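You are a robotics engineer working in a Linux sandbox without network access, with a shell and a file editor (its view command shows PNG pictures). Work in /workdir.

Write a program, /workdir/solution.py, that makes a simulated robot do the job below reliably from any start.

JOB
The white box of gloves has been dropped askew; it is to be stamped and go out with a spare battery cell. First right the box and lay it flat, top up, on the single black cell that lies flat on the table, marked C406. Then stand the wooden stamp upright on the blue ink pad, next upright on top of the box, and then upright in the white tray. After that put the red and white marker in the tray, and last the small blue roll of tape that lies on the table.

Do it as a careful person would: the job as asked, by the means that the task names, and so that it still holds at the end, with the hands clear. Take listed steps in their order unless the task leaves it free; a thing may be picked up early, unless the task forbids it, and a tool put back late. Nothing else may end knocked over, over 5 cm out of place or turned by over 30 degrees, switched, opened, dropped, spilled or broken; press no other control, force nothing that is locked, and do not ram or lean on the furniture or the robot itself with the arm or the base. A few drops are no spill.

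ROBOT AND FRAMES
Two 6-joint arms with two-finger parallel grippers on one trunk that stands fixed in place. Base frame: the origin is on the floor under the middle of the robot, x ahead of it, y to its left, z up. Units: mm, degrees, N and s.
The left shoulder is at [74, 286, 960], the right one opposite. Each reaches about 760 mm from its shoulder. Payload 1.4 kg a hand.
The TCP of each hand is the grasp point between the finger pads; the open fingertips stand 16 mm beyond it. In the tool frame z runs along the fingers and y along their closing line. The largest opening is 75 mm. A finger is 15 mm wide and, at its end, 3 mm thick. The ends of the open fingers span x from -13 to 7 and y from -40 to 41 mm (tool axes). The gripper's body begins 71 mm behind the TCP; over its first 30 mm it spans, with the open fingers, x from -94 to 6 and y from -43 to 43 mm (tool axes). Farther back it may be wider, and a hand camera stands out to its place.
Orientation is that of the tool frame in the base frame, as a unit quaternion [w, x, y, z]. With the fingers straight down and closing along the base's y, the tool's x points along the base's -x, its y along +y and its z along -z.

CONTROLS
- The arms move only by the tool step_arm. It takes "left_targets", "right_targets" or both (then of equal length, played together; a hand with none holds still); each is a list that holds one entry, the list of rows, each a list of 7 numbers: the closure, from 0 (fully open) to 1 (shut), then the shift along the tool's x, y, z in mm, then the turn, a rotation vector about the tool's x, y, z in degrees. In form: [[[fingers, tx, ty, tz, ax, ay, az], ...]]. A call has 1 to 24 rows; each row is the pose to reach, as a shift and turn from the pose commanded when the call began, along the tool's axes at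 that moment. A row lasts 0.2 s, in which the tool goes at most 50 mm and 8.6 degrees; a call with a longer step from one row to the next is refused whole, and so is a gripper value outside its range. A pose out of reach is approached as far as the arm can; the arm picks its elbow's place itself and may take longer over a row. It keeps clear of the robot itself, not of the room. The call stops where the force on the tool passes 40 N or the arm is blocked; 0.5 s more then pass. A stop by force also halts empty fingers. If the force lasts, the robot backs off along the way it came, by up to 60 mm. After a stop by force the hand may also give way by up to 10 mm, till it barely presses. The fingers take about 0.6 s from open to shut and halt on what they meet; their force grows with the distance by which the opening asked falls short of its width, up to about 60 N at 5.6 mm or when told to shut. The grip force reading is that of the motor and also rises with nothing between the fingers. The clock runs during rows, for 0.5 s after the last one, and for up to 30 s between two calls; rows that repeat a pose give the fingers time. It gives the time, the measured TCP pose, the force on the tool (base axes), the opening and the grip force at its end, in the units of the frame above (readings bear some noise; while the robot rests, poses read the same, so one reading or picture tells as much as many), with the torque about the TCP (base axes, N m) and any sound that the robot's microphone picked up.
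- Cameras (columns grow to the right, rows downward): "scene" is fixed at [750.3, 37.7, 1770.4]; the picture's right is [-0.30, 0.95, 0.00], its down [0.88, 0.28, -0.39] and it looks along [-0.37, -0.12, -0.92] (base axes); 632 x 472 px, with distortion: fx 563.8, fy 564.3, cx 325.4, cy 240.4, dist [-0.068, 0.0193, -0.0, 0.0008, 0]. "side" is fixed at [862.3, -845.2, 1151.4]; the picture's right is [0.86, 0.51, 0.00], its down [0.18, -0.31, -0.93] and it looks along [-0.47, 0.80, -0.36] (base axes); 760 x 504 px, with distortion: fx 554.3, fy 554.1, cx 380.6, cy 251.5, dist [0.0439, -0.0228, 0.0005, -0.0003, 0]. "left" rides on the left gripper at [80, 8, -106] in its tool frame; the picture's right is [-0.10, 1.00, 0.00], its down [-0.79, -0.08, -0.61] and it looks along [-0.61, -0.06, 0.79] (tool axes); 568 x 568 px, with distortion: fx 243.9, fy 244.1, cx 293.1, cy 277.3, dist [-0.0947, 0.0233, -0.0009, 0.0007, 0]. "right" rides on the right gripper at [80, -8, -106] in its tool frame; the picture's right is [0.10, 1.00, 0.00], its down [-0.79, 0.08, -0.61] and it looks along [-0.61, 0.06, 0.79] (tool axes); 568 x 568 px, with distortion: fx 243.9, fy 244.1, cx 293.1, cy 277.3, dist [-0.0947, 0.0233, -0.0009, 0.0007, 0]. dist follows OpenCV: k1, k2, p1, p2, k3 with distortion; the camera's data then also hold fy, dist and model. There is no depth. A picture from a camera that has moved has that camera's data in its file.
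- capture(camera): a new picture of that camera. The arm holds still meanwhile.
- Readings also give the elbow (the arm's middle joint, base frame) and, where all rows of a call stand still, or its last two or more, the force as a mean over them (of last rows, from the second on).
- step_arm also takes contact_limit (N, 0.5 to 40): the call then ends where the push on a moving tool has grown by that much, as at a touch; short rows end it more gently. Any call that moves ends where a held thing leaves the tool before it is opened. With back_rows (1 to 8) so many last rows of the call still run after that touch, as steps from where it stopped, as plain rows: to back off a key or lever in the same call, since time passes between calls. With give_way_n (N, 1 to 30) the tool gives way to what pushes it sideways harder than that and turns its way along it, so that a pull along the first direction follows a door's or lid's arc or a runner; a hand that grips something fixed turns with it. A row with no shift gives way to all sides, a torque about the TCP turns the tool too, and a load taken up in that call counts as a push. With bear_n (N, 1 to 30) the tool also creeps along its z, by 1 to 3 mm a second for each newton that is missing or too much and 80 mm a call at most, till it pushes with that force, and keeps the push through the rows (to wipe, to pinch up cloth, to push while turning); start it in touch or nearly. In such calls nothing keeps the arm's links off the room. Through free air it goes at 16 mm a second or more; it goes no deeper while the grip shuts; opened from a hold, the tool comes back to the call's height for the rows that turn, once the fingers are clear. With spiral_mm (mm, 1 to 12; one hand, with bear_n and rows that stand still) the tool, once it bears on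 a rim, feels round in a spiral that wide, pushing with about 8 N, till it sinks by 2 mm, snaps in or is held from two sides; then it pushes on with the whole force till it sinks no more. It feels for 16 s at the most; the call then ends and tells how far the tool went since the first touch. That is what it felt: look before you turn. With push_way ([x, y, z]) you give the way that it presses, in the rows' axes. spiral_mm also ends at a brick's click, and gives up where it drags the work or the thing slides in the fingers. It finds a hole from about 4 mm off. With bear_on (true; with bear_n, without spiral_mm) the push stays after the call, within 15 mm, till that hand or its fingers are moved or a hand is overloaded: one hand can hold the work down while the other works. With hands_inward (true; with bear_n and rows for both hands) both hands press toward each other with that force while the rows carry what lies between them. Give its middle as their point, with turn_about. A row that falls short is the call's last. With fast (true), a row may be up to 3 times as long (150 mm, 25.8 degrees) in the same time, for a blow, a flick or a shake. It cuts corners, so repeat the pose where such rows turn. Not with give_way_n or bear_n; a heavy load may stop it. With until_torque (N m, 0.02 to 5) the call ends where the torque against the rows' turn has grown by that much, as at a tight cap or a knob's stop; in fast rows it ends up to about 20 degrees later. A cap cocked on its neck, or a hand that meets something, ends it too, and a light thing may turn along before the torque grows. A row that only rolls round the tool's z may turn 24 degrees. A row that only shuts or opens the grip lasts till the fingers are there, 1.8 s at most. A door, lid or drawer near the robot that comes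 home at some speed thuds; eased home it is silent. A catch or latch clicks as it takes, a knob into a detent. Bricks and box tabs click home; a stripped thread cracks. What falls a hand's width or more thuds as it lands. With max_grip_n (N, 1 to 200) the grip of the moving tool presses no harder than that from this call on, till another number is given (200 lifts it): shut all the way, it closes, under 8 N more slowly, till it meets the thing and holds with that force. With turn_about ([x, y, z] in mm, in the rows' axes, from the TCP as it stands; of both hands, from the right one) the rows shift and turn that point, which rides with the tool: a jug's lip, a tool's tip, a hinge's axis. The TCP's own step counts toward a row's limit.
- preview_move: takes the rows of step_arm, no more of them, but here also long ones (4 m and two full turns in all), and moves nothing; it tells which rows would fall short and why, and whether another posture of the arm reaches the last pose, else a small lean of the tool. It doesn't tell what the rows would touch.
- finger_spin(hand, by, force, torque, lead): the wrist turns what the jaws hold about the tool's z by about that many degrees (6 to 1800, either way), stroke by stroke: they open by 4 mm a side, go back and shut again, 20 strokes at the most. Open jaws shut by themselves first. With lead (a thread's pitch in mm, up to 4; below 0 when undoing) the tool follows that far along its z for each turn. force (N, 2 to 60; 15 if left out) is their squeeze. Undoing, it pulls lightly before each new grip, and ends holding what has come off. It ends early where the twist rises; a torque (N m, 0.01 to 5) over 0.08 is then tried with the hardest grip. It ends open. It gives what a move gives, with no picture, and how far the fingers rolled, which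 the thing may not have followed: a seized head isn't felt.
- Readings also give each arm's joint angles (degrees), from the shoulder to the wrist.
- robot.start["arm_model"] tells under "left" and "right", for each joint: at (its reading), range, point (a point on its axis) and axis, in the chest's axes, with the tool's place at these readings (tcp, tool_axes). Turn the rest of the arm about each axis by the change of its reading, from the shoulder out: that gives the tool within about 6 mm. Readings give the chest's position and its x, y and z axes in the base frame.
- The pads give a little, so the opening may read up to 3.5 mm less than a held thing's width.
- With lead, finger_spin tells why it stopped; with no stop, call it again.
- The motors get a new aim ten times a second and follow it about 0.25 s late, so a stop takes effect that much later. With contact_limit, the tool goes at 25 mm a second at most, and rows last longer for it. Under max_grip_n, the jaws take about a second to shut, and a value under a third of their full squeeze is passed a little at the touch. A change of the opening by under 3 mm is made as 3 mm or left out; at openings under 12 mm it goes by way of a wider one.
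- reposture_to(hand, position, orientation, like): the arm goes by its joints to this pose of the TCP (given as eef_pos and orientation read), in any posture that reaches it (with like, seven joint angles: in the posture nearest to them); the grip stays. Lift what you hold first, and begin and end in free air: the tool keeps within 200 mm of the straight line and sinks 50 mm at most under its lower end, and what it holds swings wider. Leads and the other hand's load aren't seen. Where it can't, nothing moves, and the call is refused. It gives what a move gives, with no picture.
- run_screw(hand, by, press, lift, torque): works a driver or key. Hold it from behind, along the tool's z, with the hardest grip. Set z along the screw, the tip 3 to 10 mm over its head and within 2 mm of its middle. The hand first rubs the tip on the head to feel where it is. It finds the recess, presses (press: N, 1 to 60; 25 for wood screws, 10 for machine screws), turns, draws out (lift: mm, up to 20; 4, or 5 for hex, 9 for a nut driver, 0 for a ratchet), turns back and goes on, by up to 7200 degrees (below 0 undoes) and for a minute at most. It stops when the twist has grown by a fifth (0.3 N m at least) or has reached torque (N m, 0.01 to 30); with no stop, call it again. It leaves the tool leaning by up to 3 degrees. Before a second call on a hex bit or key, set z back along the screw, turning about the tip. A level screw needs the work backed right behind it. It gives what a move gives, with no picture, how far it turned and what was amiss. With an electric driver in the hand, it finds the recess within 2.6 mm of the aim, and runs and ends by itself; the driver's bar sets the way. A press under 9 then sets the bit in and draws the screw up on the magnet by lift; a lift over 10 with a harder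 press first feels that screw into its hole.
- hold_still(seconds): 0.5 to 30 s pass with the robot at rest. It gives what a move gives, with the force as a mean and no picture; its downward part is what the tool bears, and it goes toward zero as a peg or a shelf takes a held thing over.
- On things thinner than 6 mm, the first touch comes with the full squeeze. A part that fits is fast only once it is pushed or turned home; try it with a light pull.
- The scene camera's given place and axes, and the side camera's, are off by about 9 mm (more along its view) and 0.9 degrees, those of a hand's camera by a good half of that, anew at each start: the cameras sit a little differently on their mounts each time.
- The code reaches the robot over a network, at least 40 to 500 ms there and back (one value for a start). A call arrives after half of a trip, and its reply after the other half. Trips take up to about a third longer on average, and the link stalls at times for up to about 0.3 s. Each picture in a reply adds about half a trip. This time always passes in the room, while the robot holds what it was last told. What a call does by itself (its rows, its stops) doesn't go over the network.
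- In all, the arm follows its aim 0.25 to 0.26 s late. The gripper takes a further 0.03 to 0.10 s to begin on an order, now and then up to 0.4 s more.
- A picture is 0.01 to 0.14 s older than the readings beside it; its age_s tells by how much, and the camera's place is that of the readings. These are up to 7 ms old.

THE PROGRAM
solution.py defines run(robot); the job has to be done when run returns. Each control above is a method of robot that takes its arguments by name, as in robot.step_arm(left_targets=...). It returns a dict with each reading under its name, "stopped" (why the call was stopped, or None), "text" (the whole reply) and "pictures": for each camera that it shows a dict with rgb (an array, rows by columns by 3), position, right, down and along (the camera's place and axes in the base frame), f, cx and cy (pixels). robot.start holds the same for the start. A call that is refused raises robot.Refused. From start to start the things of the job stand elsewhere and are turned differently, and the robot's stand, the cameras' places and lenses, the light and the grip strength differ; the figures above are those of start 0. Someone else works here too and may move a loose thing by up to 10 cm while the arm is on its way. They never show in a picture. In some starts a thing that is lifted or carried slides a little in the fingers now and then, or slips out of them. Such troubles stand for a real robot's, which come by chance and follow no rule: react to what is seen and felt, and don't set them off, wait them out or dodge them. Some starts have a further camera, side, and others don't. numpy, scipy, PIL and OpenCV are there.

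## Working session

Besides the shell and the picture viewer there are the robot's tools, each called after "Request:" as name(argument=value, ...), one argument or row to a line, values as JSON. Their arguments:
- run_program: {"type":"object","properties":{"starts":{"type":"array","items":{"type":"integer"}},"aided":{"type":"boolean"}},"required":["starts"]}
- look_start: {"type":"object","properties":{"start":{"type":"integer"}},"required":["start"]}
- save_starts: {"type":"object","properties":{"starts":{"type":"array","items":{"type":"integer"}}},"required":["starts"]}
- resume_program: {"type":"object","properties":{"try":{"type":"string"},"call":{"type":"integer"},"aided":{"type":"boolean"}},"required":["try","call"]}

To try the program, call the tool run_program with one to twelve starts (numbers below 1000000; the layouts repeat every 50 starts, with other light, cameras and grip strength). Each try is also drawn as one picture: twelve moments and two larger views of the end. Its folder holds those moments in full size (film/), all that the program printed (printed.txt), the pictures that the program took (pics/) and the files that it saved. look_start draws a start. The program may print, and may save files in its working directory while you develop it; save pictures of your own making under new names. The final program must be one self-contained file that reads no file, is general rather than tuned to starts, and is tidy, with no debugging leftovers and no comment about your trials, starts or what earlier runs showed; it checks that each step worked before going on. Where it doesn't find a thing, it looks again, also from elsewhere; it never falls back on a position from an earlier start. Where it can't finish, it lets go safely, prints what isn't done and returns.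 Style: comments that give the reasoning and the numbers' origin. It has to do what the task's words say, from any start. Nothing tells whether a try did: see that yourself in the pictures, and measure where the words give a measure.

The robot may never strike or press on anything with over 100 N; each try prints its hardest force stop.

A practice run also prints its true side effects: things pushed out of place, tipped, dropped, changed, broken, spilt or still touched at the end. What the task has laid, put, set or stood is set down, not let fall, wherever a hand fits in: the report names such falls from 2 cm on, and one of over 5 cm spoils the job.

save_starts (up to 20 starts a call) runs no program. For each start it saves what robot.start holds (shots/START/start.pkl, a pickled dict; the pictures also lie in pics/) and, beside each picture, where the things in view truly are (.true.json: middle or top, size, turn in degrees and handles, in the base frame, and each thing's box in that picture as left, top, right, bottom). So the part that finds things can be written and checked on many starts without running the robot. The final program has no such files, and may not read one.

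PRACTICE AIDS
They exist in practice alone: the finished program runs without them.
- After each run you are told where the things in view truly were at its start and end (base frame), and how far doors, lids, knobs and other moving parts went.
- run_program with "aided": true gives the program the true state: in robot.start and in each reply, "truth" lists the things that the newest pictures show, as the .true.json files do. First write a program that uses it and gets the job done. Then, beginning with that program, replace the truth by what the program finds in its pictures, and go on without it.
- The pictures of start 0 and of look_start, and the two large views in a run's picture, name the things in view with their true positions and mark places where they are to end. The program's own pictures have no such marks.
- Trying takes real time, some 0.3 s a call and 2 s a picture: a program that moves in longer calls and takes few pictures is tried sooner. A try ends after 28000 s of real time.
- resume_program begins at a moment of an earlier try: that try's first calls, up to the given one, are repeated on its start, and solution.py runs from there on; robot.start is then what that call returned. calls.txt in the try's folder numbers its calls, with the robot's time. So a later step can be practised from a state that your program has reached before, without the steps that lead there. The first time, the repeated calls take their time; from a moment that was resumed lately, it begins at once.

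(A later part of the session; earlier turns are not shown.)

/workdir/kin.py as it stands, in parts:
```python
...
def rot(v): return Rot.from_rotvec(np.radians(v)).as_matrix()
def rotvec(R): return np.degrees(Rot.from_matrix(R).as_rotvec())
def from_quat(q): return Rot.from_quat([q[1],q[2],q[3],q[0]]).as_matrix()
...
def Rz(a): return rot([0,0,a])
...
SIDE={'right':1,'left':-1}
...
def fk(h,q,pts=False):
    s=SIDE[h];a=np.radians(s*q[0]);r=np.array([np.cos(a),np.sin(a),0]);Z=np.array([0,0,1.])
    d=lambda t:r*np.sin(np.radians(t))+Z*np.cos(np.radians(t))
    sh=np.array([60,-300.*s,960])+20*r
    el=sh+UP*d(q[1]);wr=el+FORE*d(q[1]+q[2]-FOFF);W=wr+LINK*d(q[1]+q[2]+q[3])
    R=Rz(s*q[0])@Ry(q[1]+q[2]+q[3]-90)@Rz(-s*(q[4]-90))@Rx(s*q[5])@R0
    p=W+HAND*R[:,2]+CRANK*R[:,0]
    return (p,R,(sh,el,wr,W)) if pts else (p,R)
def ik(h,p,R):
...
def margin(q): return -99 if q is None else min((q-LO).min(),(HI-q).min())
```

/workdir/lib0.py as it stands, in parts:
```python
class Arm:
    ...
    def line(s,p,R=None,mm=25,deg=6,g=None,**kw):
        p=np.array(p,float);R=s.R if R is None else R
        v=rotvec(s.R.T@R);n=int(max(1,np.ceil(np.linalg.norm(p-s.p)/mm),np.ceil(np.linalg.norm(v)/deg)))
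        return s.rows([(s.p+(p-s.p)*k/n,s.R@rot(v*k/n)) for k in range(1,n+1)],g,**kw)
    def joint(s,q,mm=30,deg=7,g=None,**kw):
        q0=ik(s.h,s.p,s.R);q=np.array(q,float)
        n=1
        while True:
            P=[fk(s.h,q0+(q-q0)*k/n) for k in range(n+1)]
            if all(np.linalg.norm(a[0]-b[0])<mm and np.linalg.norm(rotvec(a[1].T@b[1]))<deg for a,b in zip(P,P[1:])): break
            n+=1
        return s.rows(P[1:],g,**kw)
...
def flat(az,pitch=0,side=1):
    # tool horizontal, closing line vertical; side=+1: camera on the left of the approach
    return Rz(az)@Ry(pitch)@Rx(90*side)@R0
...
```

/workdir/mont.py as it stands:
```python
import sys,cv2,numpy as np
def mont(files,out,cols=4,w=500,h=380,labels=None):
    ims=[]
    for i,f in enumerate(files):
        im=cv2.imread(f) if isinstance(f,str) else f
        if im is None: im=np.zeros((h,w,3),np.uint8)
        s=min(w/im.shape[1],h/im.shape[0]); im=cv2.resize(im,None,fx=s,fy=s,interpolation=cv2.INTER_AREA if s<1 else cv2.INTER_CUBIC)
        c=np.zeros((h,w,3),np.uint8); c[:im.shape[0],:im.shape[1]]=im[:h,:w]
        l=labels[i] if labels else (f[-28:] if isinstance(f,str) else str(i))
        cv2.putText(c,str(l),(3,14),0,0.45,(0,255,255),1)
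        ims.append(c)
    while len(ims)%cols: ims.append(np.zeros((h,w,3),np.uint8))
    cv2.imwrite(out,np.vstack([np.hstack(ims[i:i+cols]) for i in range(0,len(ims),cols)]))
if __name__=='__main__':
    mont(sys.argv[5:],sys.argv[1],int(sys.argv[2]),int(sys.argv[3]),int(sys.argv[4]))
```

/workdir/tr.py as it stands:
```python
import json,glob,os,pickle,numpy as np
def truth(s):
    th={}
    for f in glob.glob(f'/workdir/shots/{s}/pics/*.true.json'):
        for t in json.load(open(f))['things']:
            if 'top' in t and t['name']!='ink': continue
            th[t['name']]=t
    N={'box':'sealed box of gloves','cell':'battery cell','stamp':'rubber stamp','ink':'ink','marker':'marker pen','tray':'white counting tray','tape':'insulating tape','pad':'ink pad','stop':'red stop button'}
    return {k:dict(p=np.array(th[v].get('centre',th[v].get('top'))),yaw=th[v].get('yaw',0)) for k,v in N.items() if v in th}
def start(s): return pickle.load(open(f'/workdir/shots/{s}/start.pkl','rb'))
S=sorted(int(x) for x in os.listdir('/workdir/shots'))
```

```bash
cd /workdir; cat > vis0.py <<'E'
import numpy as np,cv2,pickle
from kin import *
class Cam:
    def __init__(s,pic):
        s.rgb=pic['rgb'];s.p=np.array(pic['position'],float)
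        M=np.array([pic['right'],pic['down'],pic['along']],float).T
        u,_,v=np.linalg.svd(M);s.R=u@v
        s.K=np.array([[pic['f'],0,pic['cx']],[0,pic.get('fy',pic['f']),pic['cy']],[0,0,1]]);s.d=np.array(pic.get('dist',np.zeros(5)),float)
    def proj(s,P,p=None,R=None):
        c=(np.asarray(P,float)-(s.p if p is None else p))@(s.R if R is None else R)
        z=np.maximum(c[...,2],1e-3);x=c[...,0]/z;y=c[...,1]/z;r=np.minimum(x*x+y*y,6)
        k1,k2,p1,p2,k3=s.d;f=1+r*(k1+r*(k2+r*k3))
        return np.stack([s.K[0,0]*(x*f+2*p1*x*y+p2*(r+2*x*x))+s.K[0,2],s.K[1,1]*(y*f+p1*(r+2*y*y)+2*p2*x*y)+s.K[1,2]],-1)
SZ={'box':(214,122,66),'cell':(182,122,45),'tray':(200,150,40),'pad':(110,144,16),'ink':(96,58,0),'stamp':(62,32,78),'marker':(135,20,18),'tape':(62,62,19)}
def wire(name,t):
    h=np.array(SZ[name])/2;E=[]
    for ax in range(3):
        for a in(-1,1):
            for b in(-1,1):
                v=np.zeros(3);v[(ax+1)%3]=a;v[(ax+2)%3]=b;e=np.zeros(3);e[ax]=1
                E.append(((v+np.linspace(-1,1,12)[:,None]*e)*h)@Rz(t['yaw']).T+t['p'])
    return E
def draw(cam,T,im=None,col=(0,255,0),S=1):
    if im is None: im=cv2.resize(cam.rgb[...,::-1],None,fx=S,fy=S)
    for k,t in T.items():
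        if k in SZ:
            for e in wire(k,t):
                if ((e-cam.p)@cam.R[:,2]).min()>20: cv2.polylines(im,[np.int32(np.clip((cam.proj(e)+.5)*S-.5,-2000,4000)*8)],False,col,1,cv2.LINE_AA,3)
    return im
E
python3 - <<'E'
from vis0 import *
from mont import mont
ims=[]
for s in (1,5,17):
    T,pics=pickle.load(open(f'runs/004_start{s}/pics.pkl','rb'))
    for i in (0,7,14,24):
        h,r,l=pics[i];ims.append(draw(Cam(r['pictures'][h]),T))
mont(ims,'v/a.png',4,500,500)
E
```

```text
(no output)
```

View /workdir/v/a.png

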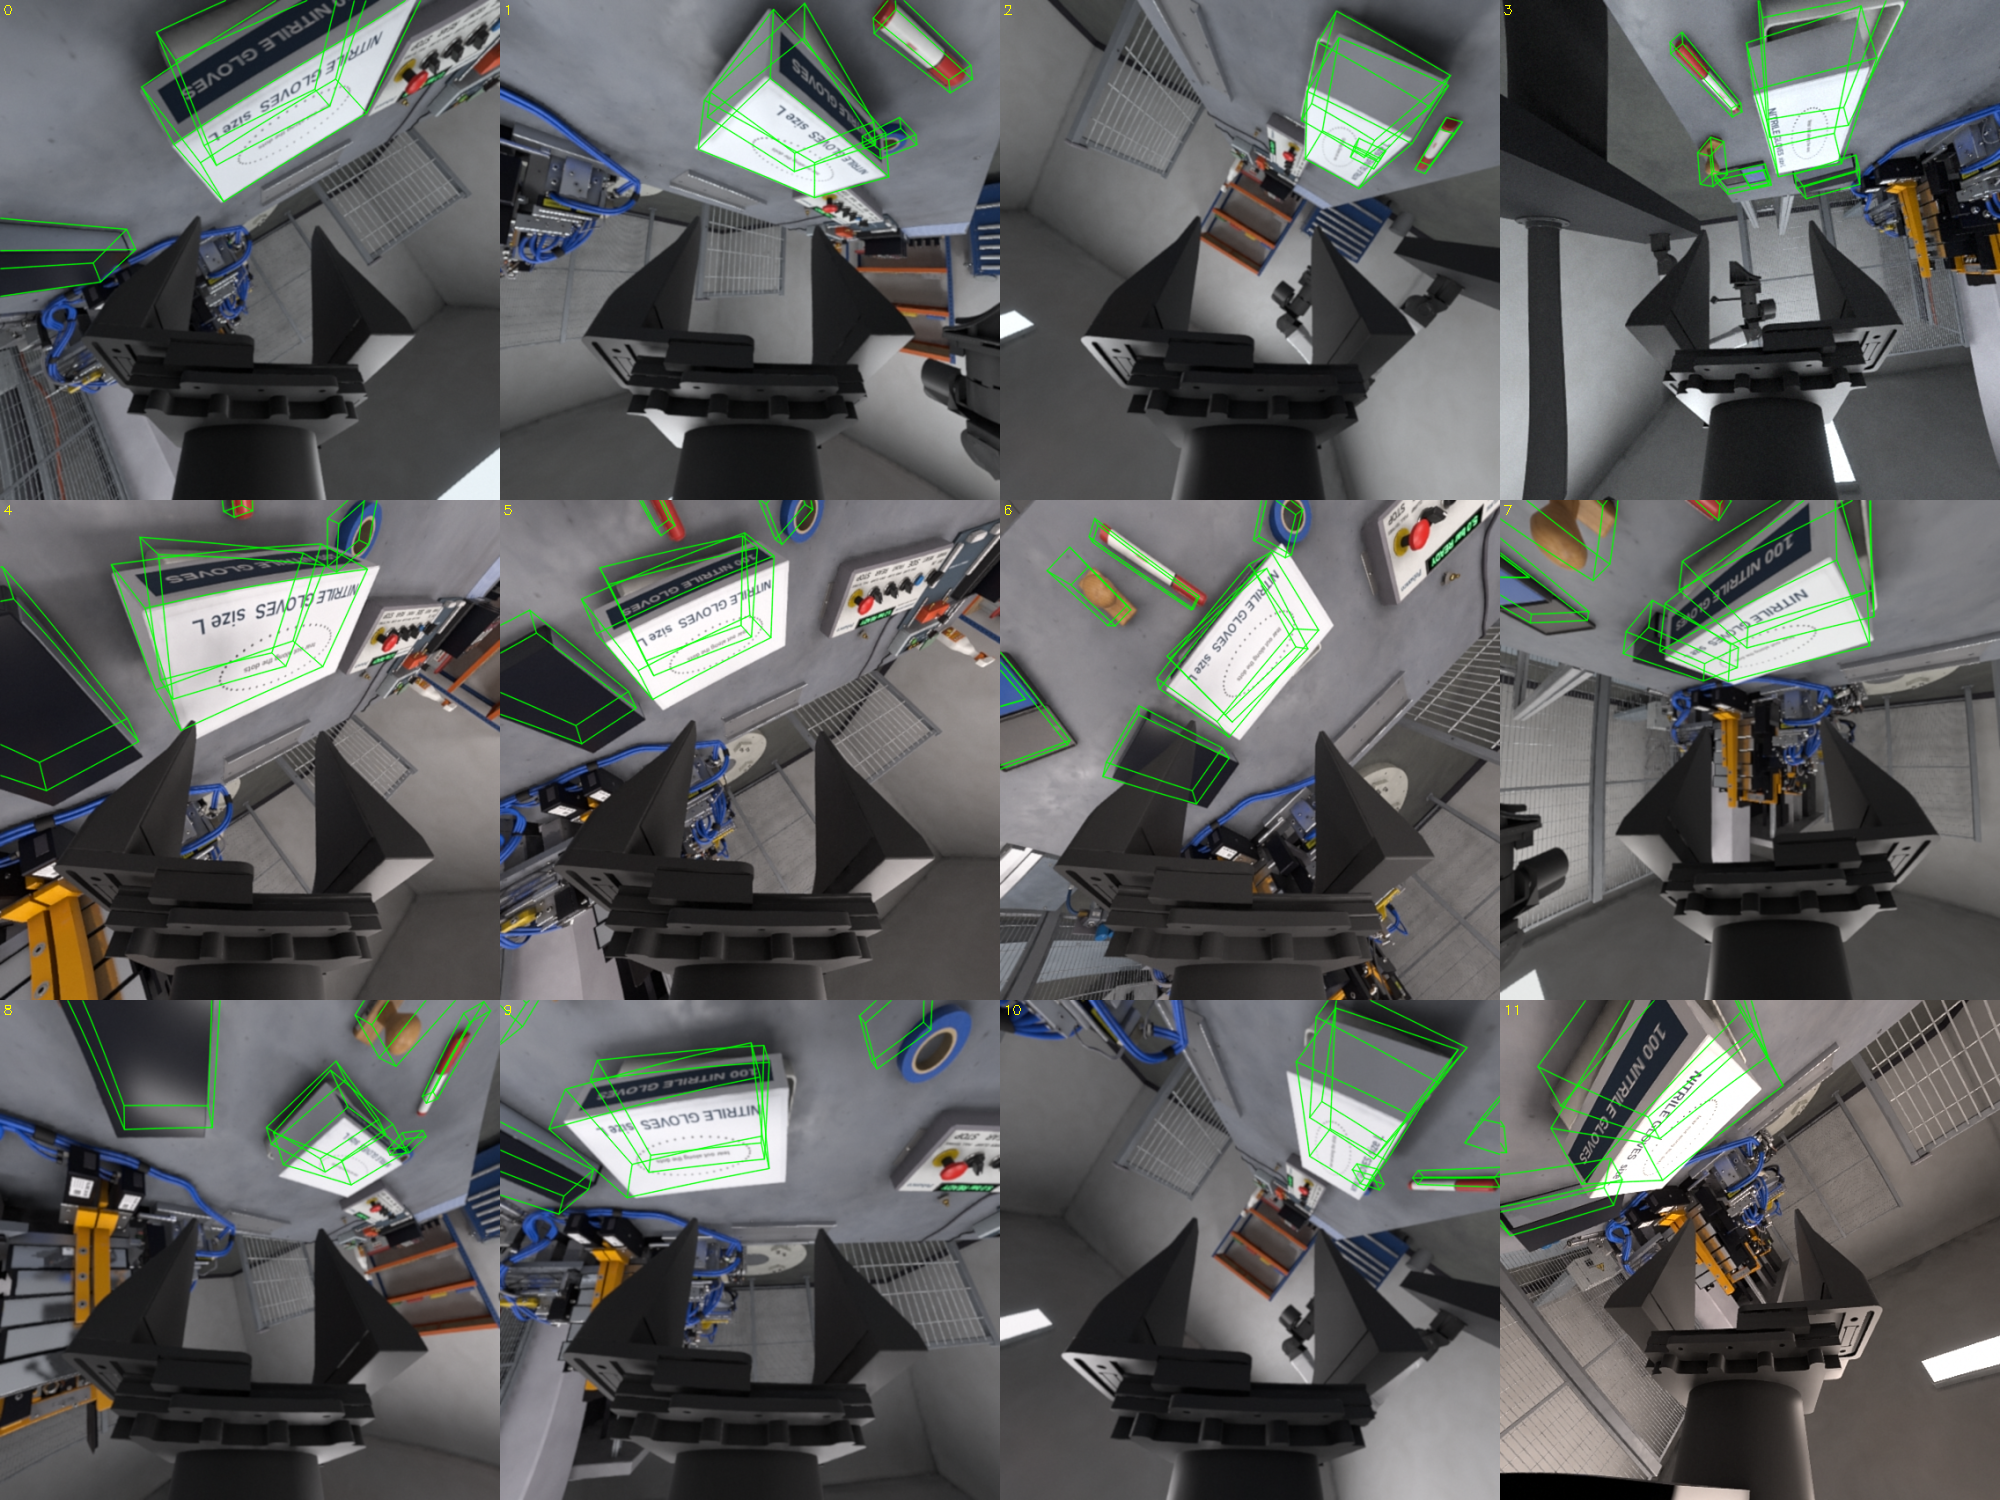

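```bash
cd /workdir; python3 - <<'E'
from tr import *
from vis0 import *
np.set_printoptions(precision=2,suppress=True,linewidth=200)
for s in (0,1,5,17,22,30):
    d=start(s)
    for h in ('right','left'):
        c=Cam(d['pictures'][h]);R=from_quat(d[h+'_orientation']);print(s,h,R.T@(c.p-d[h+'_eef_pos']),(R.T@c.R).T.ravel(),c.K[0,2],c.d)
E
cat > fit0.py <<'E'
from vis0 import *
from scipy.optimize import least_squares
from scipy.ndimage import map_coordinates
def cuboid_edges(size,c,yaw,eye,step=5,faces=None):
    h=np.array(size)/2;R=Rz(yaw);e=R.T@(eye-c);P=[];D=[];K=[]
    for ax in range(3):
        if h[ax]==0: continue
        i,j=(ax+1)%3,(ax+2)%3
        for a in(-1,1):
            for b in(-1,1):
                if not(e[i]*a>h[i] or e[j]*b>h[j]): continue
                v=np.zeros(3);v[i]=a*h[i];v[j]=b*h[j];d=np.zeros(3);d[ax]=1
                if h[2]==0 and ((i==2 and a<0)or(j==2 and b<0)): continue
                top=v[2]>=0 and ax!=2
                if faces=='top' and not top: continue
                t=np.arange(-h[ax]+4,h[ax]-3,step)
                P.append((v+t[:,None]*d)@R.T+c);D.append(np.tile(R@d,(len(t),1)))
    return np.vstack(P),np.vstack(D)
def pose(cam,x): return cam.p+x[:3],rot(x[3:])@cam.R
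def refine(cam,T,x,G,ranges=(6,4,3,2,2)):
    for rg in ranges:
        p,R=pose(cam,x)
        PD=[cuboid_edges(SZ[k],T[k]['p'],T[k]['yaw'],p,faces=f) for k,f in(('box',None),('cell',None),('ink',None))]
        P=np.vstack([a for a,b in PD]);D=np.vstack([b for a,b in PD])
        u=cam.proj(P,p,R);t=cam.proj(P+D,p,R)-u;n=np.stack([t[:,1],-t[:,0]],1);n/=np.linalg.norm(n,axis=1)[:,None]+1e-9
        ok=(u.min(1)>8)&(u.max(1)<560)&((P-p)@R[:,2]>30)
        P,u,n=P[ok],u[ok],n[ok]
        o=np.arange(-rg-1,rg+1.1,.5);S=u[:,None]+o[None,:,None]*n[:,None]
        v=cv2.remap(G,S[...,0].astype('f4'),S[...,1].astype('f4'),cv2.INTER_CUBIC)
        g=np.linalg.norm(v[:,2:]-v[:,:-2],axis=2);o=o[1:-1]
        k=g[:,1:-1].argmax(1)+1;i=np.arange(len(k));a,b,c=g[i,k-1],g[i,k],g[i,k+1]
        ok=(b>8)&(b>=a)&(b>=c)
        off=o[k]+.25*(a-c)/np.minimum(a-2*b+c,-1e-6)
        q=(u+off[:,None]*n)[ok];P=P[ok];n=n[ok]
        f=lambda x:np.r_[((cam.proj(P,*pose(cam,x))-q)*n).sum(1),x/np.array([20,20,20,8,8,8])]
        r=least_squares(f,x,loss='cauchy',f_scale=max(.4,rg/5));x=r.x
    e=np.abs(r.fun[:-6]);J=r.jac
    return x,(e<.7).sum(),len(e),np.sqrt(np.diag(np.linalg.inv(J.T@J)))
def solve(cam,T):
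    G=cv2.GaussianBlur(cam.rgb.astype('f4'),(0,0),.7);L=G.min(2)
    c=T['box']['p']+[0,0,33];cor=np.array([[1,1,0],[1,-1,0],[-1,-1,0],[-1,1,0]])*[107,61,0]@Rz(T['box']['yaw']).T+c
    P,D=cuboid_edges(SZ['box'],T['box']['p'],T['box']['yaw'],cam.p+[0,0,500],faces='top')
    N=np.cross(D,[0,0,1]);N*=np.sign(((c-P)*N).sum(1))[:,None]
    Lb=cv2.GaussianBlur(L,(0,0),2.5)
    rng=np.random.default_rng(0)
    def sc(X):
        out=[]
        for x in X:
            p,R=pose(cam,x);u=cam.proj(P,p,R);n=cam.proj(P+N,p,R)-u;t=cam.proj(P+D,p,R)-u;m=np.stack([t[:,1],-t[:,0]],1);m*=(np.sign((m*n).sum(1))/np.linalg.norm(m,axis=1))[:,None]
            a=map_coordinates(Lb,(u+4*m)[:,::-1].T,order=0);b=map_coordinates(Lb,(u-4*m)[:,::-1].T,order=0,cval=255)
            out.append(np.minimum(np.maximum(a-b,0)*(a/255)**2,70).mean())
        return np.array(out)
    mu=np.zeros(6);C=np.diag([8,8,8,3,3,3.])**2
    for it in range(7):
        X=rng.multivariate_normal(mu,C,400);X=X[np.argsort(-sc(X))[:25]];mu=X.mean(0);C=np.cov(X.T)*1.5
    return refine(cam,T,mu,G)
if __name__=='__main__':
    np.set_printoptions(precision=1,suppress=True,linewidth=200)
    from mont import mont
    out={};ims=[]
    for s in (1,5,17):
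        T,pics=pickle.load(open(f'runs/004_start{s}/pics.pkl','rb'))
        for i,(h,r,l) in enumerate(pics[:-1]):
            cam=Cam(r['pictures'][h]);x,n,m,sd=solve(cam,T)
            out[s,i]=(h,l,cam.p,cam.R,x,n,m,sd)
            if i in(0,7,14,24):
                cam.p,cam.R=pose(cam,x);ims.append(draw(cam,T))
    pickle.dump(out,open('fit0.pkl','wb'));mont(ims,'v/a.png',4,400,400)
E
python3 fit0.py; cat > fit1.py <<'E'
from fit0 import *
np.set_printoptions(precision=2,suppress=True,linewidth=200)
out=pickle.load(open('fit0.pkl','rb'))
def grav(h,q):
    p,R,(sh,el,wr,W)=fk(h,q,True);M=[(1.2,(sh+el)/2),(1.0,(el+wr)/2),(.4,wr),(.4,W),(.6,W+80*R[:,2])]
    a=np.radians(SIDE[h]*q[0]);n=np.array([-np.sin(a),np.cos(a),0]);u=(W-wr)/74;ax5=-SIDE[h]*np.cross(u,n);g=np.array([0,0,-9.8e-3])
    t=lambda o,ax,k:sum(m*np.cross(c-o,g)@ax for m,c in M[k:])
    return np.array([0,t(sh,n,0),t(el,n,1),t(wr,n,2),t(W,ax5,3),0])
for s in (1,5,17):
  for h in ('right','left'):
    D=[v for k,v in out.items() if k[0]==s and v[0]==h and v[5]>60]
    def f(z,mode):
        r=[]
        for _,l,p,R,x,n,m,sd in D:
            q=np.delete(l[h+'_joint angles'],2);p0,R0_=np.array(l[h+'_eef_pos']),from_quat(l[h+'_orientation'])
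            pn,Rn=fk(h,q);pt,Rt=fk(h,q+z[:6]+(z[12:18]*grav(h,q) if mode else 0))
            pc=pt+Rt@(R0_.T@(p-p0)+z[6:9])+p0-pn;Rc=Rt@rot(z[9:12])@R0_.T@R
            r.append(np.r_[pc-p-x[:3],rotvec(Rc@(rot(x[3:])@R).T)*4])
        return np.r_[np.ravel(r),z/np.r_[[3]*6,[5]*3,[.6]*3,[2]*6]]
    for mode in (0,1):
        r=least_squares(f,np.zeros(18),args=(mode,),loss='soft_l1');e=r.fun[:-18].reshape(-1,6)/[1,1,1,4,4,4]
        print(s,h,len(D),'dq',r.x[:6],'mount',r.x[6:12],'sag',r.x[13:17],'res',np.median(abs(e),0)*1.48)
    X=np.array([v[4] for v in D]);print('   raw',X.mean(0),X.std(0))
E
python3 fit1.py
```

```text
0 right [  79.23   -7.79 -106.31] [ 0.1   1.    0.   -0.79  0.08 -0.61 -0.61  0.06  0.79] 293.1 [-0.09  0.02 -0.    0.    0.  ]
0 left [  79.58    7.95 -106.77] [-0.1   1.   -0.   -0.79 -0.08 -0.61 -0.61 -0.06  0.79] 293.1 [-0.09  0.02 -0.    0.    0.  ]
1 right [  79.57   -7.81 -106.7 ] [ 0.1   1.   -0.   -0.79  0.08 -0.61 -0.61  0.06  0.79] 293.1 [-0.09  0.02 -0.    0.    0.  ]
1 left [  76.71    7.43 -103.6 ] [-0.1   1.   -0.   -0.79 -0.08 -0.61 -0.61 -0.06  0.79] 293.1 [-0.09  0.02 -0.    0.    0.  ]
5 right [  79.75   -7.5  -106.76] [ 0.1   1.   -0.   -0.79  0.08 -0.61 -0.61  0.06  0.79] 293.1 [-0.09  0.02 -0.    0.    0.  ]
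5 left [  79.66    7.58 -107.1 ] [-0.1   1.   -0.   -0.79 -0.08 -0.61 -0.61 -0.06  0.79] 293.1 [-0.09  0.02 -0.    0.    0.  ]
17 right [  79.25   -7.95 -106.74] [ 0.1   1.   -0.   -0.79  0.08 -0.61 -0.61  0.06  0.79] 293.1 [-0.09  0.02 -0.    0.    0.  ]
17 left [  76.43    7.47 -102.83] [-0.1   1.   -0.   -0.79 -0.08 -0.61 -0.61 -0.06  0.79] 293.1 [-0.09  0.02 -0.    0.    0.  ]
22 right [  79.81   -7.92 -106.73] [ 0.1   1.    0.   -0.79  0.08 -0.61 -0.61  0.06  0.79] 293.1 [-0.09  0.02 -0.    0.    0.  ]
22 left [  79.25    7.23 -107.  ] [-0.1   1.   -0.   -0.79 -0.08 -0.61 -0.61 -0.06  0.79] 293.1 [-0.09  0.02 -0.    0.    0.  ]
30 right [  79.46   -7.29 -106.7 ] [ 0.1   1.    0.   -0.79  0.08 -0.61 -0.61  0.06  0.79] 293.1 [-0.09  0.02 -0.    0.    0.  ]
30 left [  79.92    7.54 -107.01] [-0.1   1.    0.   -0.79 -0.08 -0.61 -0.61 -0.06  0.79] 293.1 [-0.09  0.02 -0.    0.    0.  ]
1 right 22 dq [-0.1  -0.63 -0.05  0.59 -0.3   0.01] mount [-0.92 -0.53  2.76 -0.29  0.54  0.02] sag [0. 0. 0. 0.] res [1.61 2.69 2.75 0.3  0.56 0.26]
1 right 22 dq [-0.15 -1.69 -0.08  0.27 -0.39 -0.02] mount [-1.06 -0.43  3.49 -0.3   0.5   0.02] sag [0.11 0.03 0.54 0.6 ] res [1.79 2.81 2.24 0.41 0.54 0.29]
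   raw [-0.38 -0.37  6.14  0.12  0.63  0.24] [4.51 4.45 9.29 0.66 1.16 0.52]
1 left 8 dq [-1.04  0.87 -1.68  2.38 -1.72 -0.98] mount [12.91  1.21 -9.01 -0.24 -0.57  0.01] sag [0. 0. 0. 0.] res [1.37 2.95 1.38 0.19 0.29 0.45]
1 left 8 dq [-1.12  0.97  0.32  2.2  -1.87 -0.92] mount [13.32  0.95 -7.27 -0.06 -0.89  0.02] sag [-0.02 -0.44  1.83  1.85] res [1.63 2.09 1.71 0.19 0.3  0.25]
   raw [-7.18 12.01  5.14 -0.84  1.65  0.08] [8.8  7.19 8.36 0.93 1.42 0.55]
5 right 22 dq [-0.69  2.45 -4.28  6.04  0.87  0.19] mount [-3.92 -0.21 20.7  -0.45  0.22 -0.01] sag [0. 0. 0. 0.] res [2.83 2.66 3.52 0.65 0.28 0.32]
5 right 22 dq [-0.67  1.82 -4.55  5.9   0.79  0.24] mount [-4.04 -0.74 21.43 -0.38  0.18  0.01] sag [0.07 0.05 0.52 0.76] res [2.47 2.56 3.34 0.52 0.35 0.3 ]
   raw [ 12.96   4.08 -10.29  -1.97   4.14  -0.93] [6.78 6.75 6.09 1.19 1.63 0.41]
5 left 8 dq [-0.78 -0.64  0.6   0.14 -1.95 -4.2 ] mount [ 0.74 -1.92  3.24  0.18 -0.4   0.17] sag [0. 0. 0. 0.] res [0.49 3.03 2.24 0.53 0.24 0.41]
5 left 8 dq [-0.81 -0.53 -1.78 -0.2  -2.17 -4.17] mount [ 1.09 -2.01  4.8   0.18 -0.28  0.17] sag [-0.03  0.44  0.89  2.79] res [0.79 2.6  2.56 0.41 0.19 0.31]
   raw [ 3.5   8.14 -1.32  0.16 -1.2  -3.32] [4.2  4.2  4.63 1.16 2.25 0.84]
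17 right 22 dq [ 0.48  2.22 -4.29  6.22  2.01 -2.53] mount [-4.84 -0.31 18.35 -0.1   0.09 -0.04] sag [0. 0. 0. 0.] res [5.96 3.57 3.51 0.32 0.52 0.43]
17 right 22 dq [ 0.47  2.16 -4.28  5.65  2.03 -2.47] mount [-4.49 -0.55 19.85 -0.18 -0.1  -0.04] sag [ 0.01 -0.08  1.94  0.88] res [4.5  3.4  3.83 0.44 0.44 0.38]
   raw [12.23  6.56 -4.95 -4.09  2.83  1.52] [8.45 8.49 7.79 1.48 1.87 0.65]
17 left 8 dq [ 0.99  0.6  -0.86  0.86  2.08 -4.39] mount [  6.3   10.55 -16.94  -0.25  -0.09  -0.04] sag [0. 0. 0. 0.] res [0.85 1.22 2.1  0.23 0.39 0.12]
17 left 8 dq [ 0.96  0.26 -2.02  0.24  1.99 -4.34] mount [  6.5   10.58 -16.51  -0.31  -0.1   -0.04] sag [0.04 0.18 1.3  0.9 ] res [0.86 1.15 1.87 0.16 0.31 0.08]
   raw [-10.91  13.78   6.27   4.13  -1.72  -2.57] [11.75  6.38 10.69  0.97  1.16  0.97]
```

View /workdir/v/a.png

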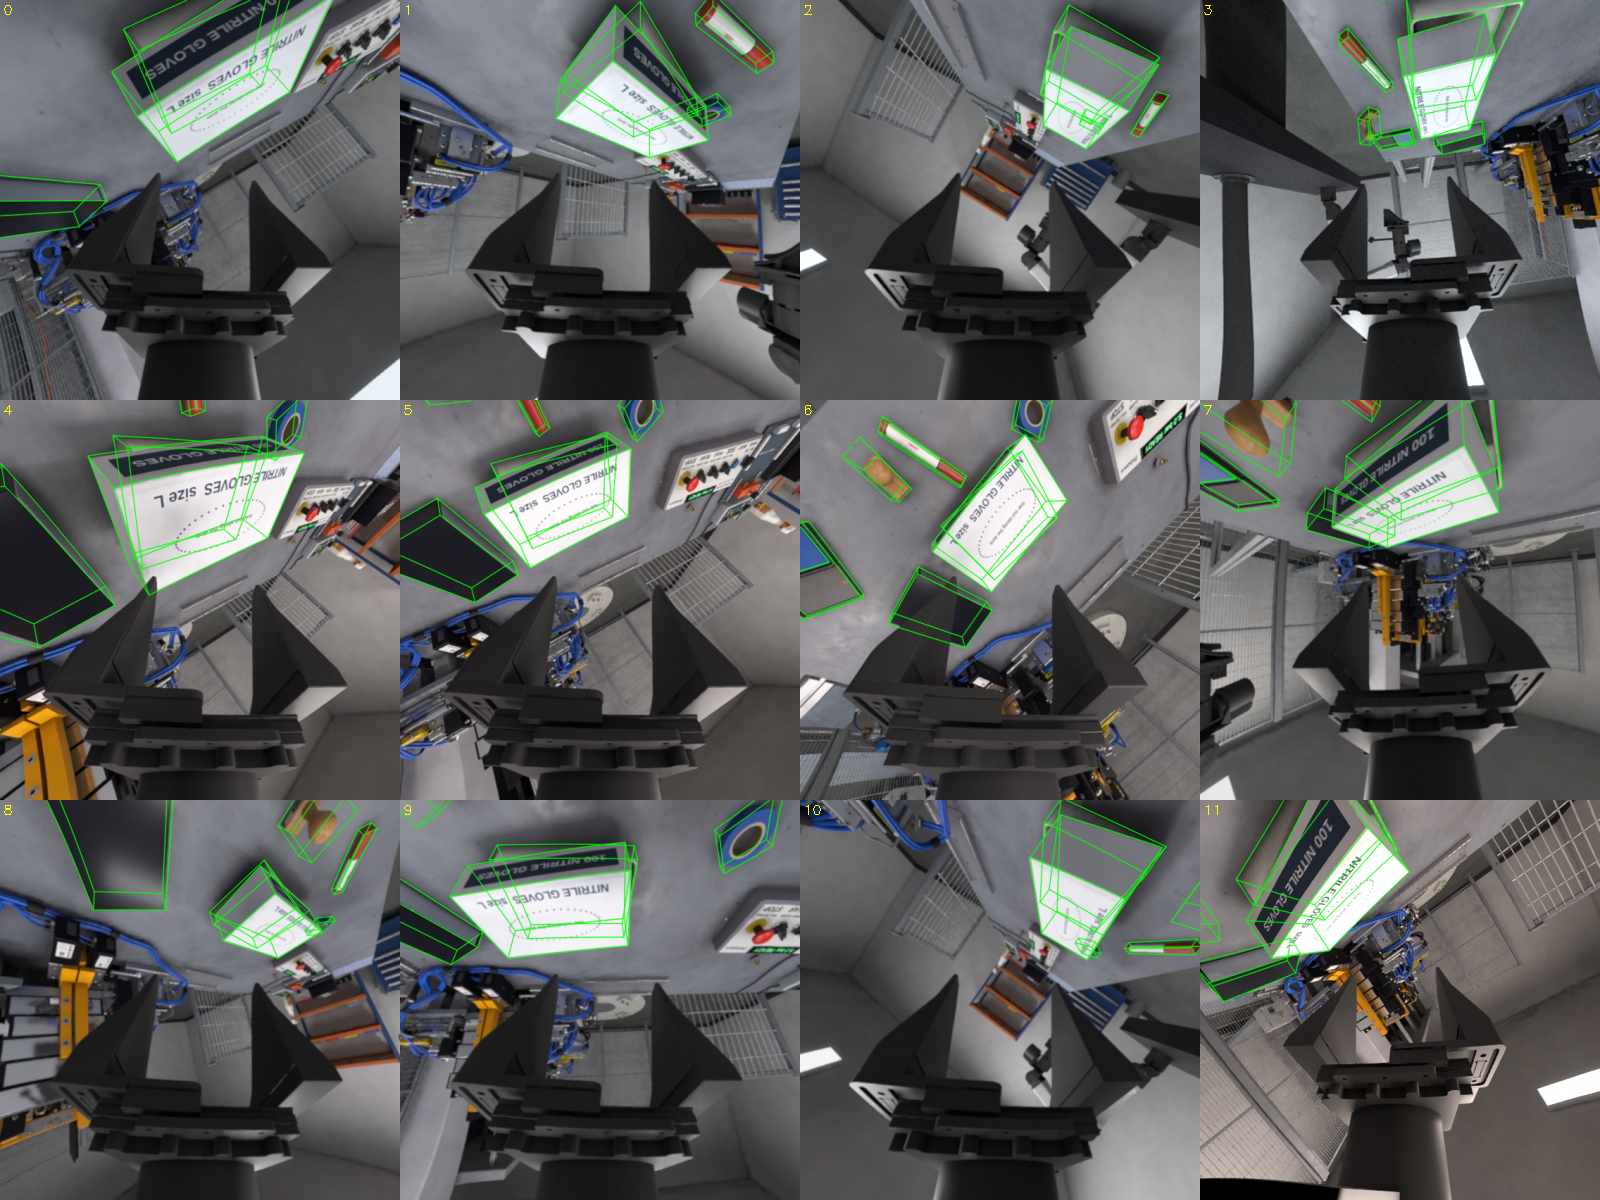

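```bash
cd /workdir; python3 - <<'E'
import cv2,numpy as np,pickle
from mont import mont
ims=[]
for s,i in((1,14),(5,0)):
    T,pics=pickle.load(open(f'runs/004_start{s}/pics.pkl','rb'))
    # brightest-background composite
    A=np.array([r['pictures']['right']['rgb'] for h,r,l in pics[:22]]).astype('f4')
    m=np.percentile(A,80,axis=0);m=(255*(m/255)**0.6).astype('u1')
    c=cv2.resize(m[225:485,50:510,::-1],None,fx=4,fy=4,interpolation=cv2.INTER_CUBIC)
    for x in range(50,510,50): cv2.putText(c,str(x),((x-50)*4,12),0,.4,(0,0,255));cv2.line(c,((x-50)*4+2,0),((x-50)*4+2,25),(0,0,255))
    for y in range(250,485,25): cv2.putText(c,str(y),(0,(y-225)*4),0,.4,(0,0,255));cv2.line(c,(0,(y-225)*4+2),(25,(y-225)*4+2),(0,0,255))
    ims.append(c[:800])
cv2.imwrite('v/a.png',np.vstack(ims))
E
```

```text
(no output)
```

View /workdir/v/a.png

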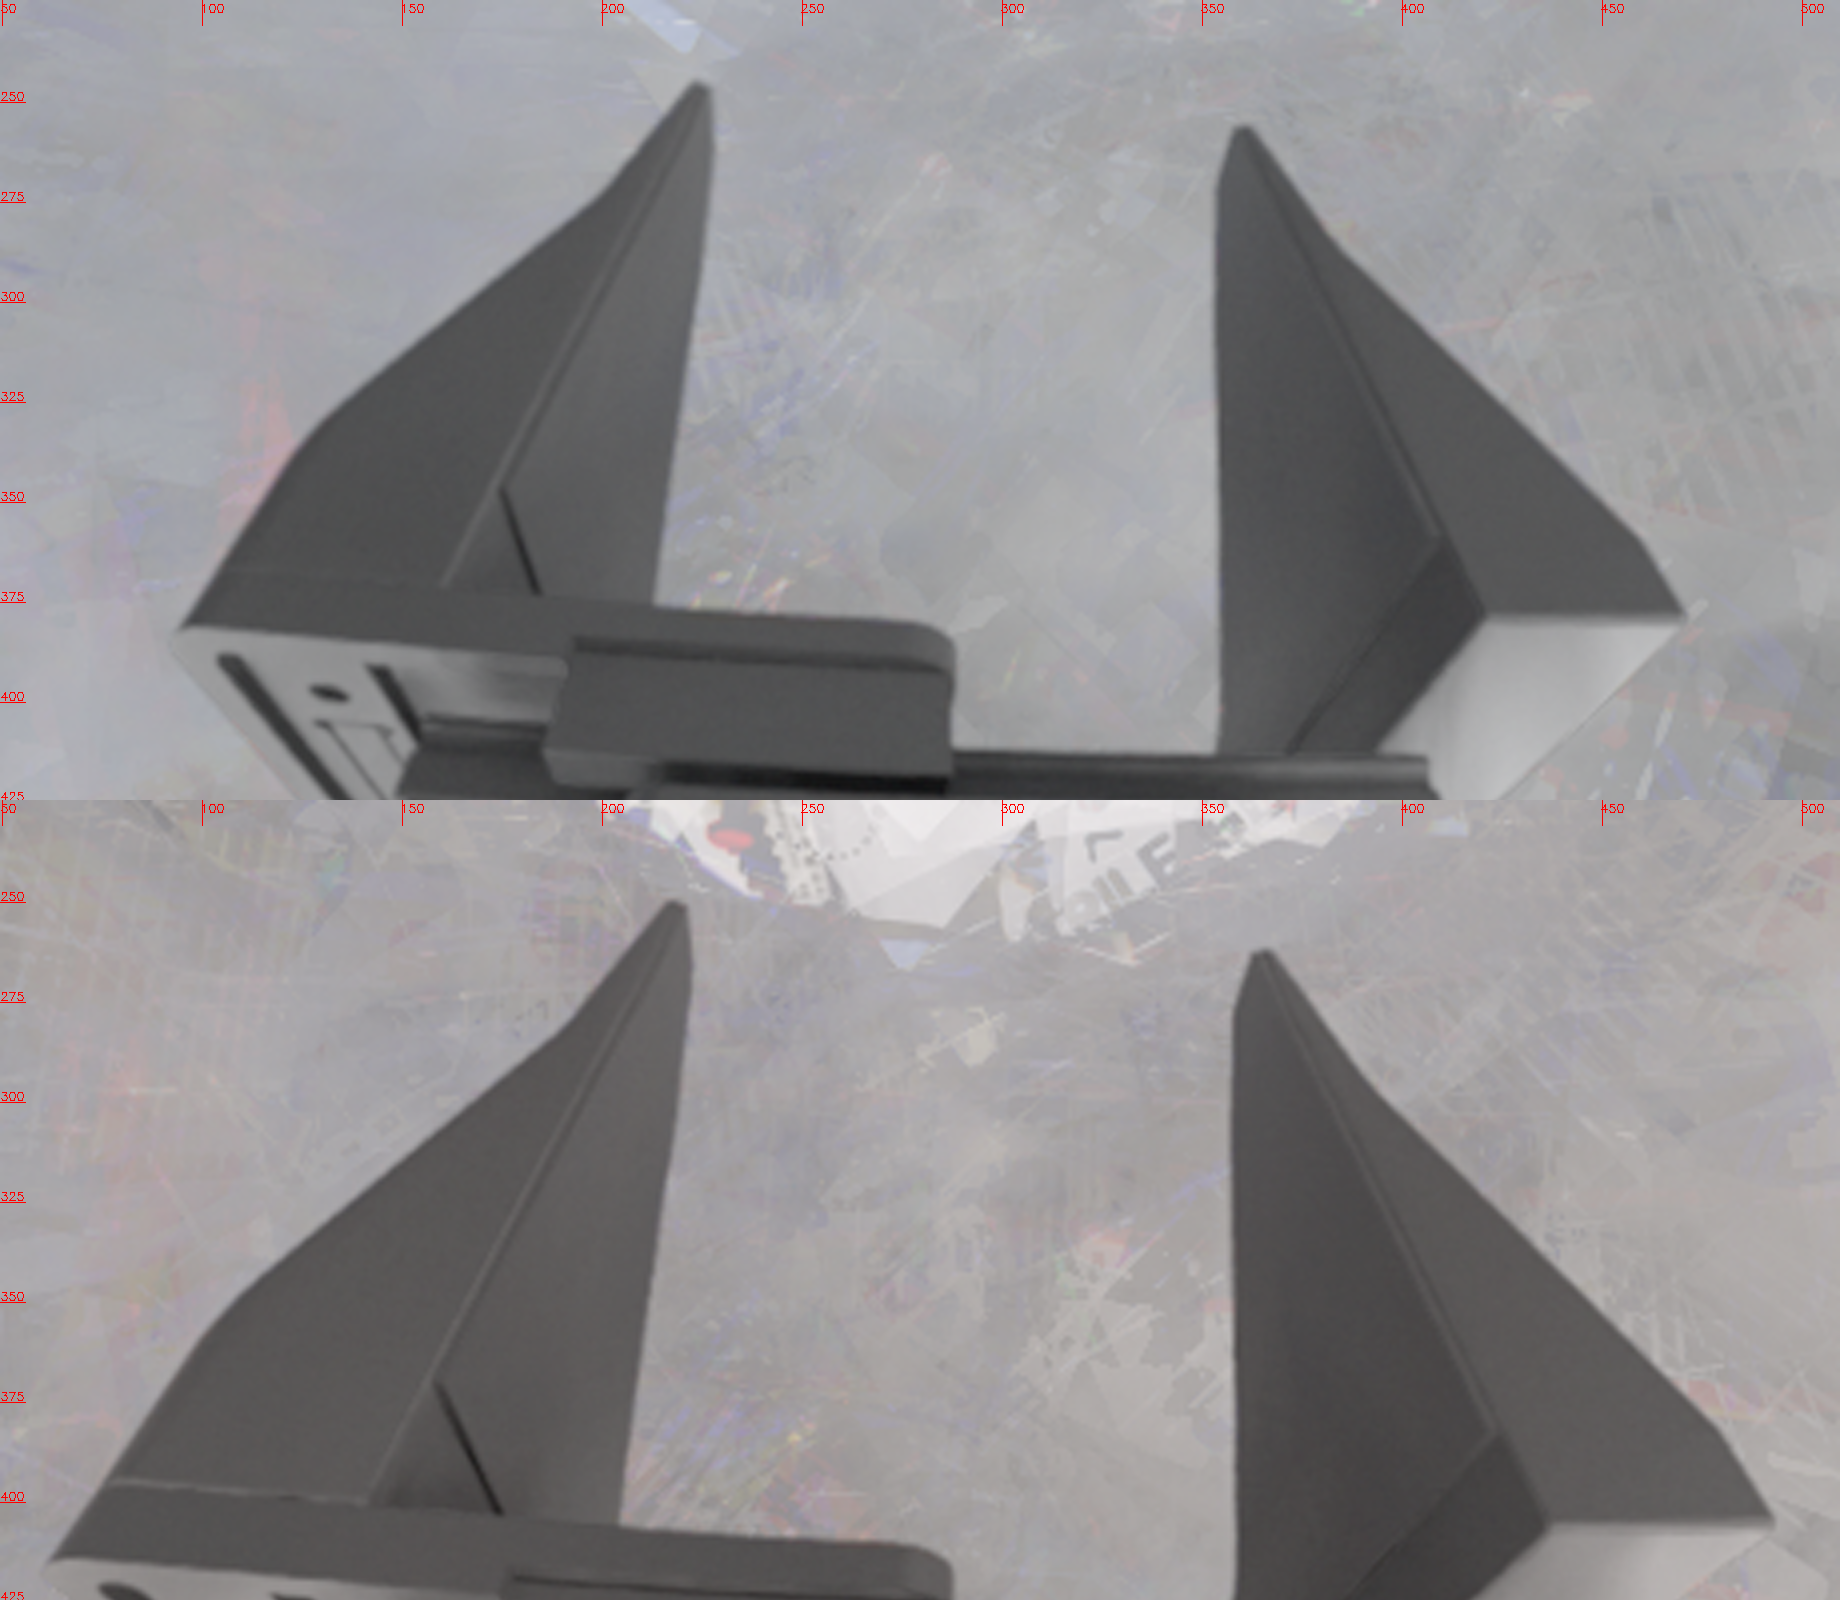

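```bash
cd /workdir; cat > st1.py <<'E'
from tr import *
from kin import *
exec(open('lib0.py').read())
from vis0 import SZ
def hand_pts(w=75,h='right'):
    P=[];F=[]
    for z,x0,t in ((15,-8,3),(8,-11,3.5),(0,-13,4.5),(-10,-18,6),(-20,-25,10),(-30,-35,14),(-40,-48,18),(-50,-70,22),(-58,-94,23),(-70,-94,23)):
        for x in np.linspace(x0,7,int((7-x0)/12)+2):
            for sg in(-1,1):
                P+=[(x,sg*w/2,z,0),(x,sg*(w/2+t),z,0)]
    nf=len(P)
    for z in(-71,-86,-101):
        for x in np.linspace(-94,6,6):
            for y in(-43,0,43): P.append((x,y,z,0))
    for z in(-110,-135,-160,-180): P.append((-44,0,z,31))
    for x in(0,25,50,70): P.append((x,-8*SIDE[h],-118,7))
    P.append((88,-8*SIDE[h],-116,17))
    return np.array(P,float),nf
HP,NF=hand_pts()
def body(h,p,R,q):
    _,_,(sh,el,wr,W)=fk(h,q,True);a=np.radians(SIDE[h]*q[0]);n=np.array([-np.sin(a),np.cos(a),0]);up=np.cross((W-wr)/74,n)
    X=np.vstack([HP[:,:3]@R.T+p,W+62*up,wr,(wr+W)/2+20*up,wr*.8+el*.2,wr*.6+el*.4]);return X,np.r_[HP[:,3],38,42,35,35,35]
def sdf(X,c,size,yaw):
    d=np.abs((X-c)@Rz(yaw))-np.array(size)/2
    return np.linalg.norm(np.maximum(d,0),axis=1)+np.minimum(d.max(1),0)
def clear(X,r,T,names):
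    o={'table':(X[:,2]-r).min()-720}
    for k in names:
        t=T[k]
        if k=='stamp': o[k]=min((sdf(X,t['p']*[1,1,0]+[0,0,730],(62,32,20),t['yaw'])-r).min(),(sdf(X,t['p'],(28,28,78),t['yaw'])-r).min())
        else: o[k]=(sdf(X,t['p'],SZ[k],t['yaw'])-r).min()
    return o
if __name__=='__main__':
  for s in S:
    T=truth(s);b=T['box'];B=Rz(b['yaw']+180);picks=[]   # B x: 97deg
    for side in(1,-1):
      for psi in range(-50,21,10):
        for pitch in(2,5,8):
          for u in(-20,0,20,40):
            R=flat(b['yaw']+180+psi,pitch,side)
            d=25.6+u*.122-5
            tip=b['p']+B@[-107+d,u,0];p=tip-16*R[:,2]
            com=R.T@(b['p']-p)
            if abs(com[0])>45: continue
            q=ik('right',p,R);m=min(margin(q),margin(ik('right',p-40*R[:,2],R)))
            if m<3: continue
            X,r=body('right',p,R,q);c=clear(X,r,T,('cell','pad','marker','stamp'))
            picks.append((side,psi,pitch,u,m,min(v for k,v in c.items() if k!='stamp'),c['stamp'],com[0],p,R))
    good=[x for x in picks if x[5]>8];g2=[x for x in good if x[6]>10]
    res=[]
    for side in(1,-1):
      G=[x for x in good if x[0]==side]
      best=None
      for x in sorted(G,key=lambda x:abs(x[7])+3*x[2])[:6]:
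        rel=x[9].T@(b['p']-x[8])
        for az in range(-70,130,6):
          for pitch in(2,5,8,12):
            R=flat(az,pitch,side);R2=flat(az,x[2],side);p=T['cell']['p']*[1,1,0]+[0,0,798]-R2@rel
            q=ik('right',p,R)
            if min(margin(q),margin(ik('right',p-30*R[:,2],R)))<3: continue
            X,r=body('right',p,R,q);c=clear(X,r,T,('cell','pad','tray'));cc=c.pop('cell')
            if min(c.values())<8: continue
            cost=pitch+2*max(0,4-cc)
            if best is None or cost<best[0]: best=(round(cost),az,pitch,round(cc))
      res.append((len(G),sum(x[6]>10 for x in G),min([x[2] for x in G],default=None),best))
    print(s,len(picks),res)
E
python3 st1.py
```

```text
0 30 [(0, 0, None, None), (0, 0, None, None)]
1 46 [(35, np.int64(34), 2, (2, -52, 2, 23)), (11, np.int64(11), 2, (2, -52, 2, 23))]
2 67 [(32, np.int64(0), 2, (2, 44, 2, 7)), (27, np.int64(0), 2, (2, 68, 2, 25))]
3 58 [(35, np.int64(34), 2, (2, -52, 2, 11)), (22, np.int64(22), 2, (2, -52, 2, 11))]
4 71 [(18, np.int64(17), 2, (2, 62, 2, 5)), (21, np.int64(21), 2, (2, 62, 2, 7))]
5 27 [(0, 0, None, None), (0, 0, None, None)]
6 69 [(27, np.int64(24), 2, (2, -46, 2, 19)), (33, np.int64(32), 2, (2, -40, 2, 15))]
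7 60 [(19, np.int64(19), 2, (2, 26, 2, 15)), (28, np.int64(25), 2, (5, -22, 5, 19))]
8 17 [(15, np.int64(0), 2, (2, -52, 2, 4)), (0, 0, None, None)]
9 50 [(28, np.int64(28), 2, (2, -46, 2, 20)), (17, np.int64(17), 2, (2, -46, 2, 20))]
10 80 [(40, np.int64(8), 2, (2, -40, 2, 26)), (40, np.int64(0), 2, (2, -40, 2, 27))]
11 45 [(13, np.int64(13), 2, (2, 32, 2, 5)), (10, np.int64(10), 2, (2, 44, 2, 17))]
12 71 [(33, np.int64(30), 2, (2, -46, 2, 27)), (38, np.int64(36), 2, (2, -40, 2, 26))]
13 68 [(40, np.int64(38), 2, (2, -46, 2, 25)), (26, np.int64(23), 2, (2, -40, 2, 21))]
14 37 [(2, np.int64(0), 5, (2, 32, 2, 30)), (9, np.int64(0), 2, (2, 50, 2, 27))]
15 53 [(28, np.int64(28), 2, (2, 38, 2, 29)), (18, np.int64(18), 2, (2, 56, 2, 17))]
16 52 [(0, 0, None, None), (11, np.int64(11), 2, (2, 62, 2, 27))]
17 32 [(13, np.int64(11), 2, (2, -52, 2, 29)), (6, np.int64(2), 2, (2, -46, 2, 20))]
18 67 [(37, np.int64(37), 2, (2, 50, 2, 5)), (23, np.int64(23), 2, (2, 62, 2, 15))]
19 44 [(29, np.int64(20), 2, (2, -58, 2, 8)), (15, np.int64(0), 2, (2, -52, 2, 12))]
20 50 [(28, np.int64(0), 2, (2, 20, 2, 27)), (16, np.int64(3), 2, (2, -16, 2, 6))]
21 66 [(16, np.int64(14), 2, (2, -40, 2, 10)), (26, np.int64(25), 2, (2, -34, 2, 8))]
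22 21 [(19, np.int64(15), 2, (2, -58, 2, 31)), (1, np.int64(1), 8, (2, -58, 2, 13))]
23 72 [(40, np.int64(16), 2, (2, -46, 2, 11)), (30, np.int64(1), 2, (2, -46, 2, 14))]
24 28 [(0, 0, None, None), (0, 0, None, None)]
25 27 [(6, np.int64(6), 5, (2, 50, 2, 14)), (2, np.int64(2), 5, (2, 68, 2, 20))]
26 74 [(19, np.int64(19), 5, (5, -34, 5, 16)), (7, np.int64(7), 2, (2, -34, 2, 21))]
27 52 [(24, np.int64(24), 2, (2, 44, 2, 10)), (28, np.int64(25), 2, (2, 50, 2, 5))]
28 75 [(37, np.int64(32), 2, (8, 74, 8, 4)), (29, np.int64(29), 2, (5, -40, 5, 22))]
29 47 [(27, np.int64(9), 2, (2, -52, 2, 31)), (14, np.int64(6), 2, (2, -52, 2, 25))]
30 73 [(25, np.int64(7), 2, (2, 44, 2, 12)), (36, np.int64(4), 2, (2, -22, 2, 6))]
31 53 [(33, np.int64(15), 2, (5, 32, 5, 7)), (18, np.int64(2), 2, (2, -46, 2, 6))]
32 37 [(7, np.int64(7), 2, (2, -52, 2, 30)), (9, np.int64(9), 2, (2, -40, 2, 27))]
33 41 [(31, np.int64(12), 2, (2, -46, 2, 13)), (8, np.int64(2), 2, (2, -46, 2, 14))]
34 37 [(0, 0, None, None), (3, np.int64(3), 5, (5, 50, 5, 4))]
35 74 [(0, 0, None, None), (18, np.int64(0), 2, (2, 56, 2, 5))]
36 79 [(41, np.int64(25), 2, (2, 56, 2, 4)), (38, np.int64(20), 2, (2, -40, 2, 7))]
37 58 [(16, np.int64(6), 2, (2, -34, 2, 5)), (18, np.int64(1), 2, (2, -22, 2, 18))]
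38 39 [(22, np.int64(22), 2, (2, -52, 2, 5)), (14, np.int64(14), 2, (2, -22, 2, 25))]
39 59 [(30, np.int64(20), 2, (2, 44, 2, 29)), (21, np.int64(20), 2, (2, 62, 2, 8))]
```

```bash
cd /workdir; cat > e3.py <<'E'
import pickle
def run(robot):
    A=Arm(robot,'right');B=Arm(robot,'left');pics=[]
    for arm in (A,B):
        arm.joint([0,0,70,-15,90,0])
        for g in (0,.4,.8,1):
            arm.line(arm.p,g=g);arm.line(arm.p)
            pics.append((arm.h,robot.capture(camera=arm.h),arm.last))
    pickle.dump(pics,open('pics.pkl','wb'))
E
cat kin.py lib0.py e3.py > solution.py
```

```text
(no output)
```

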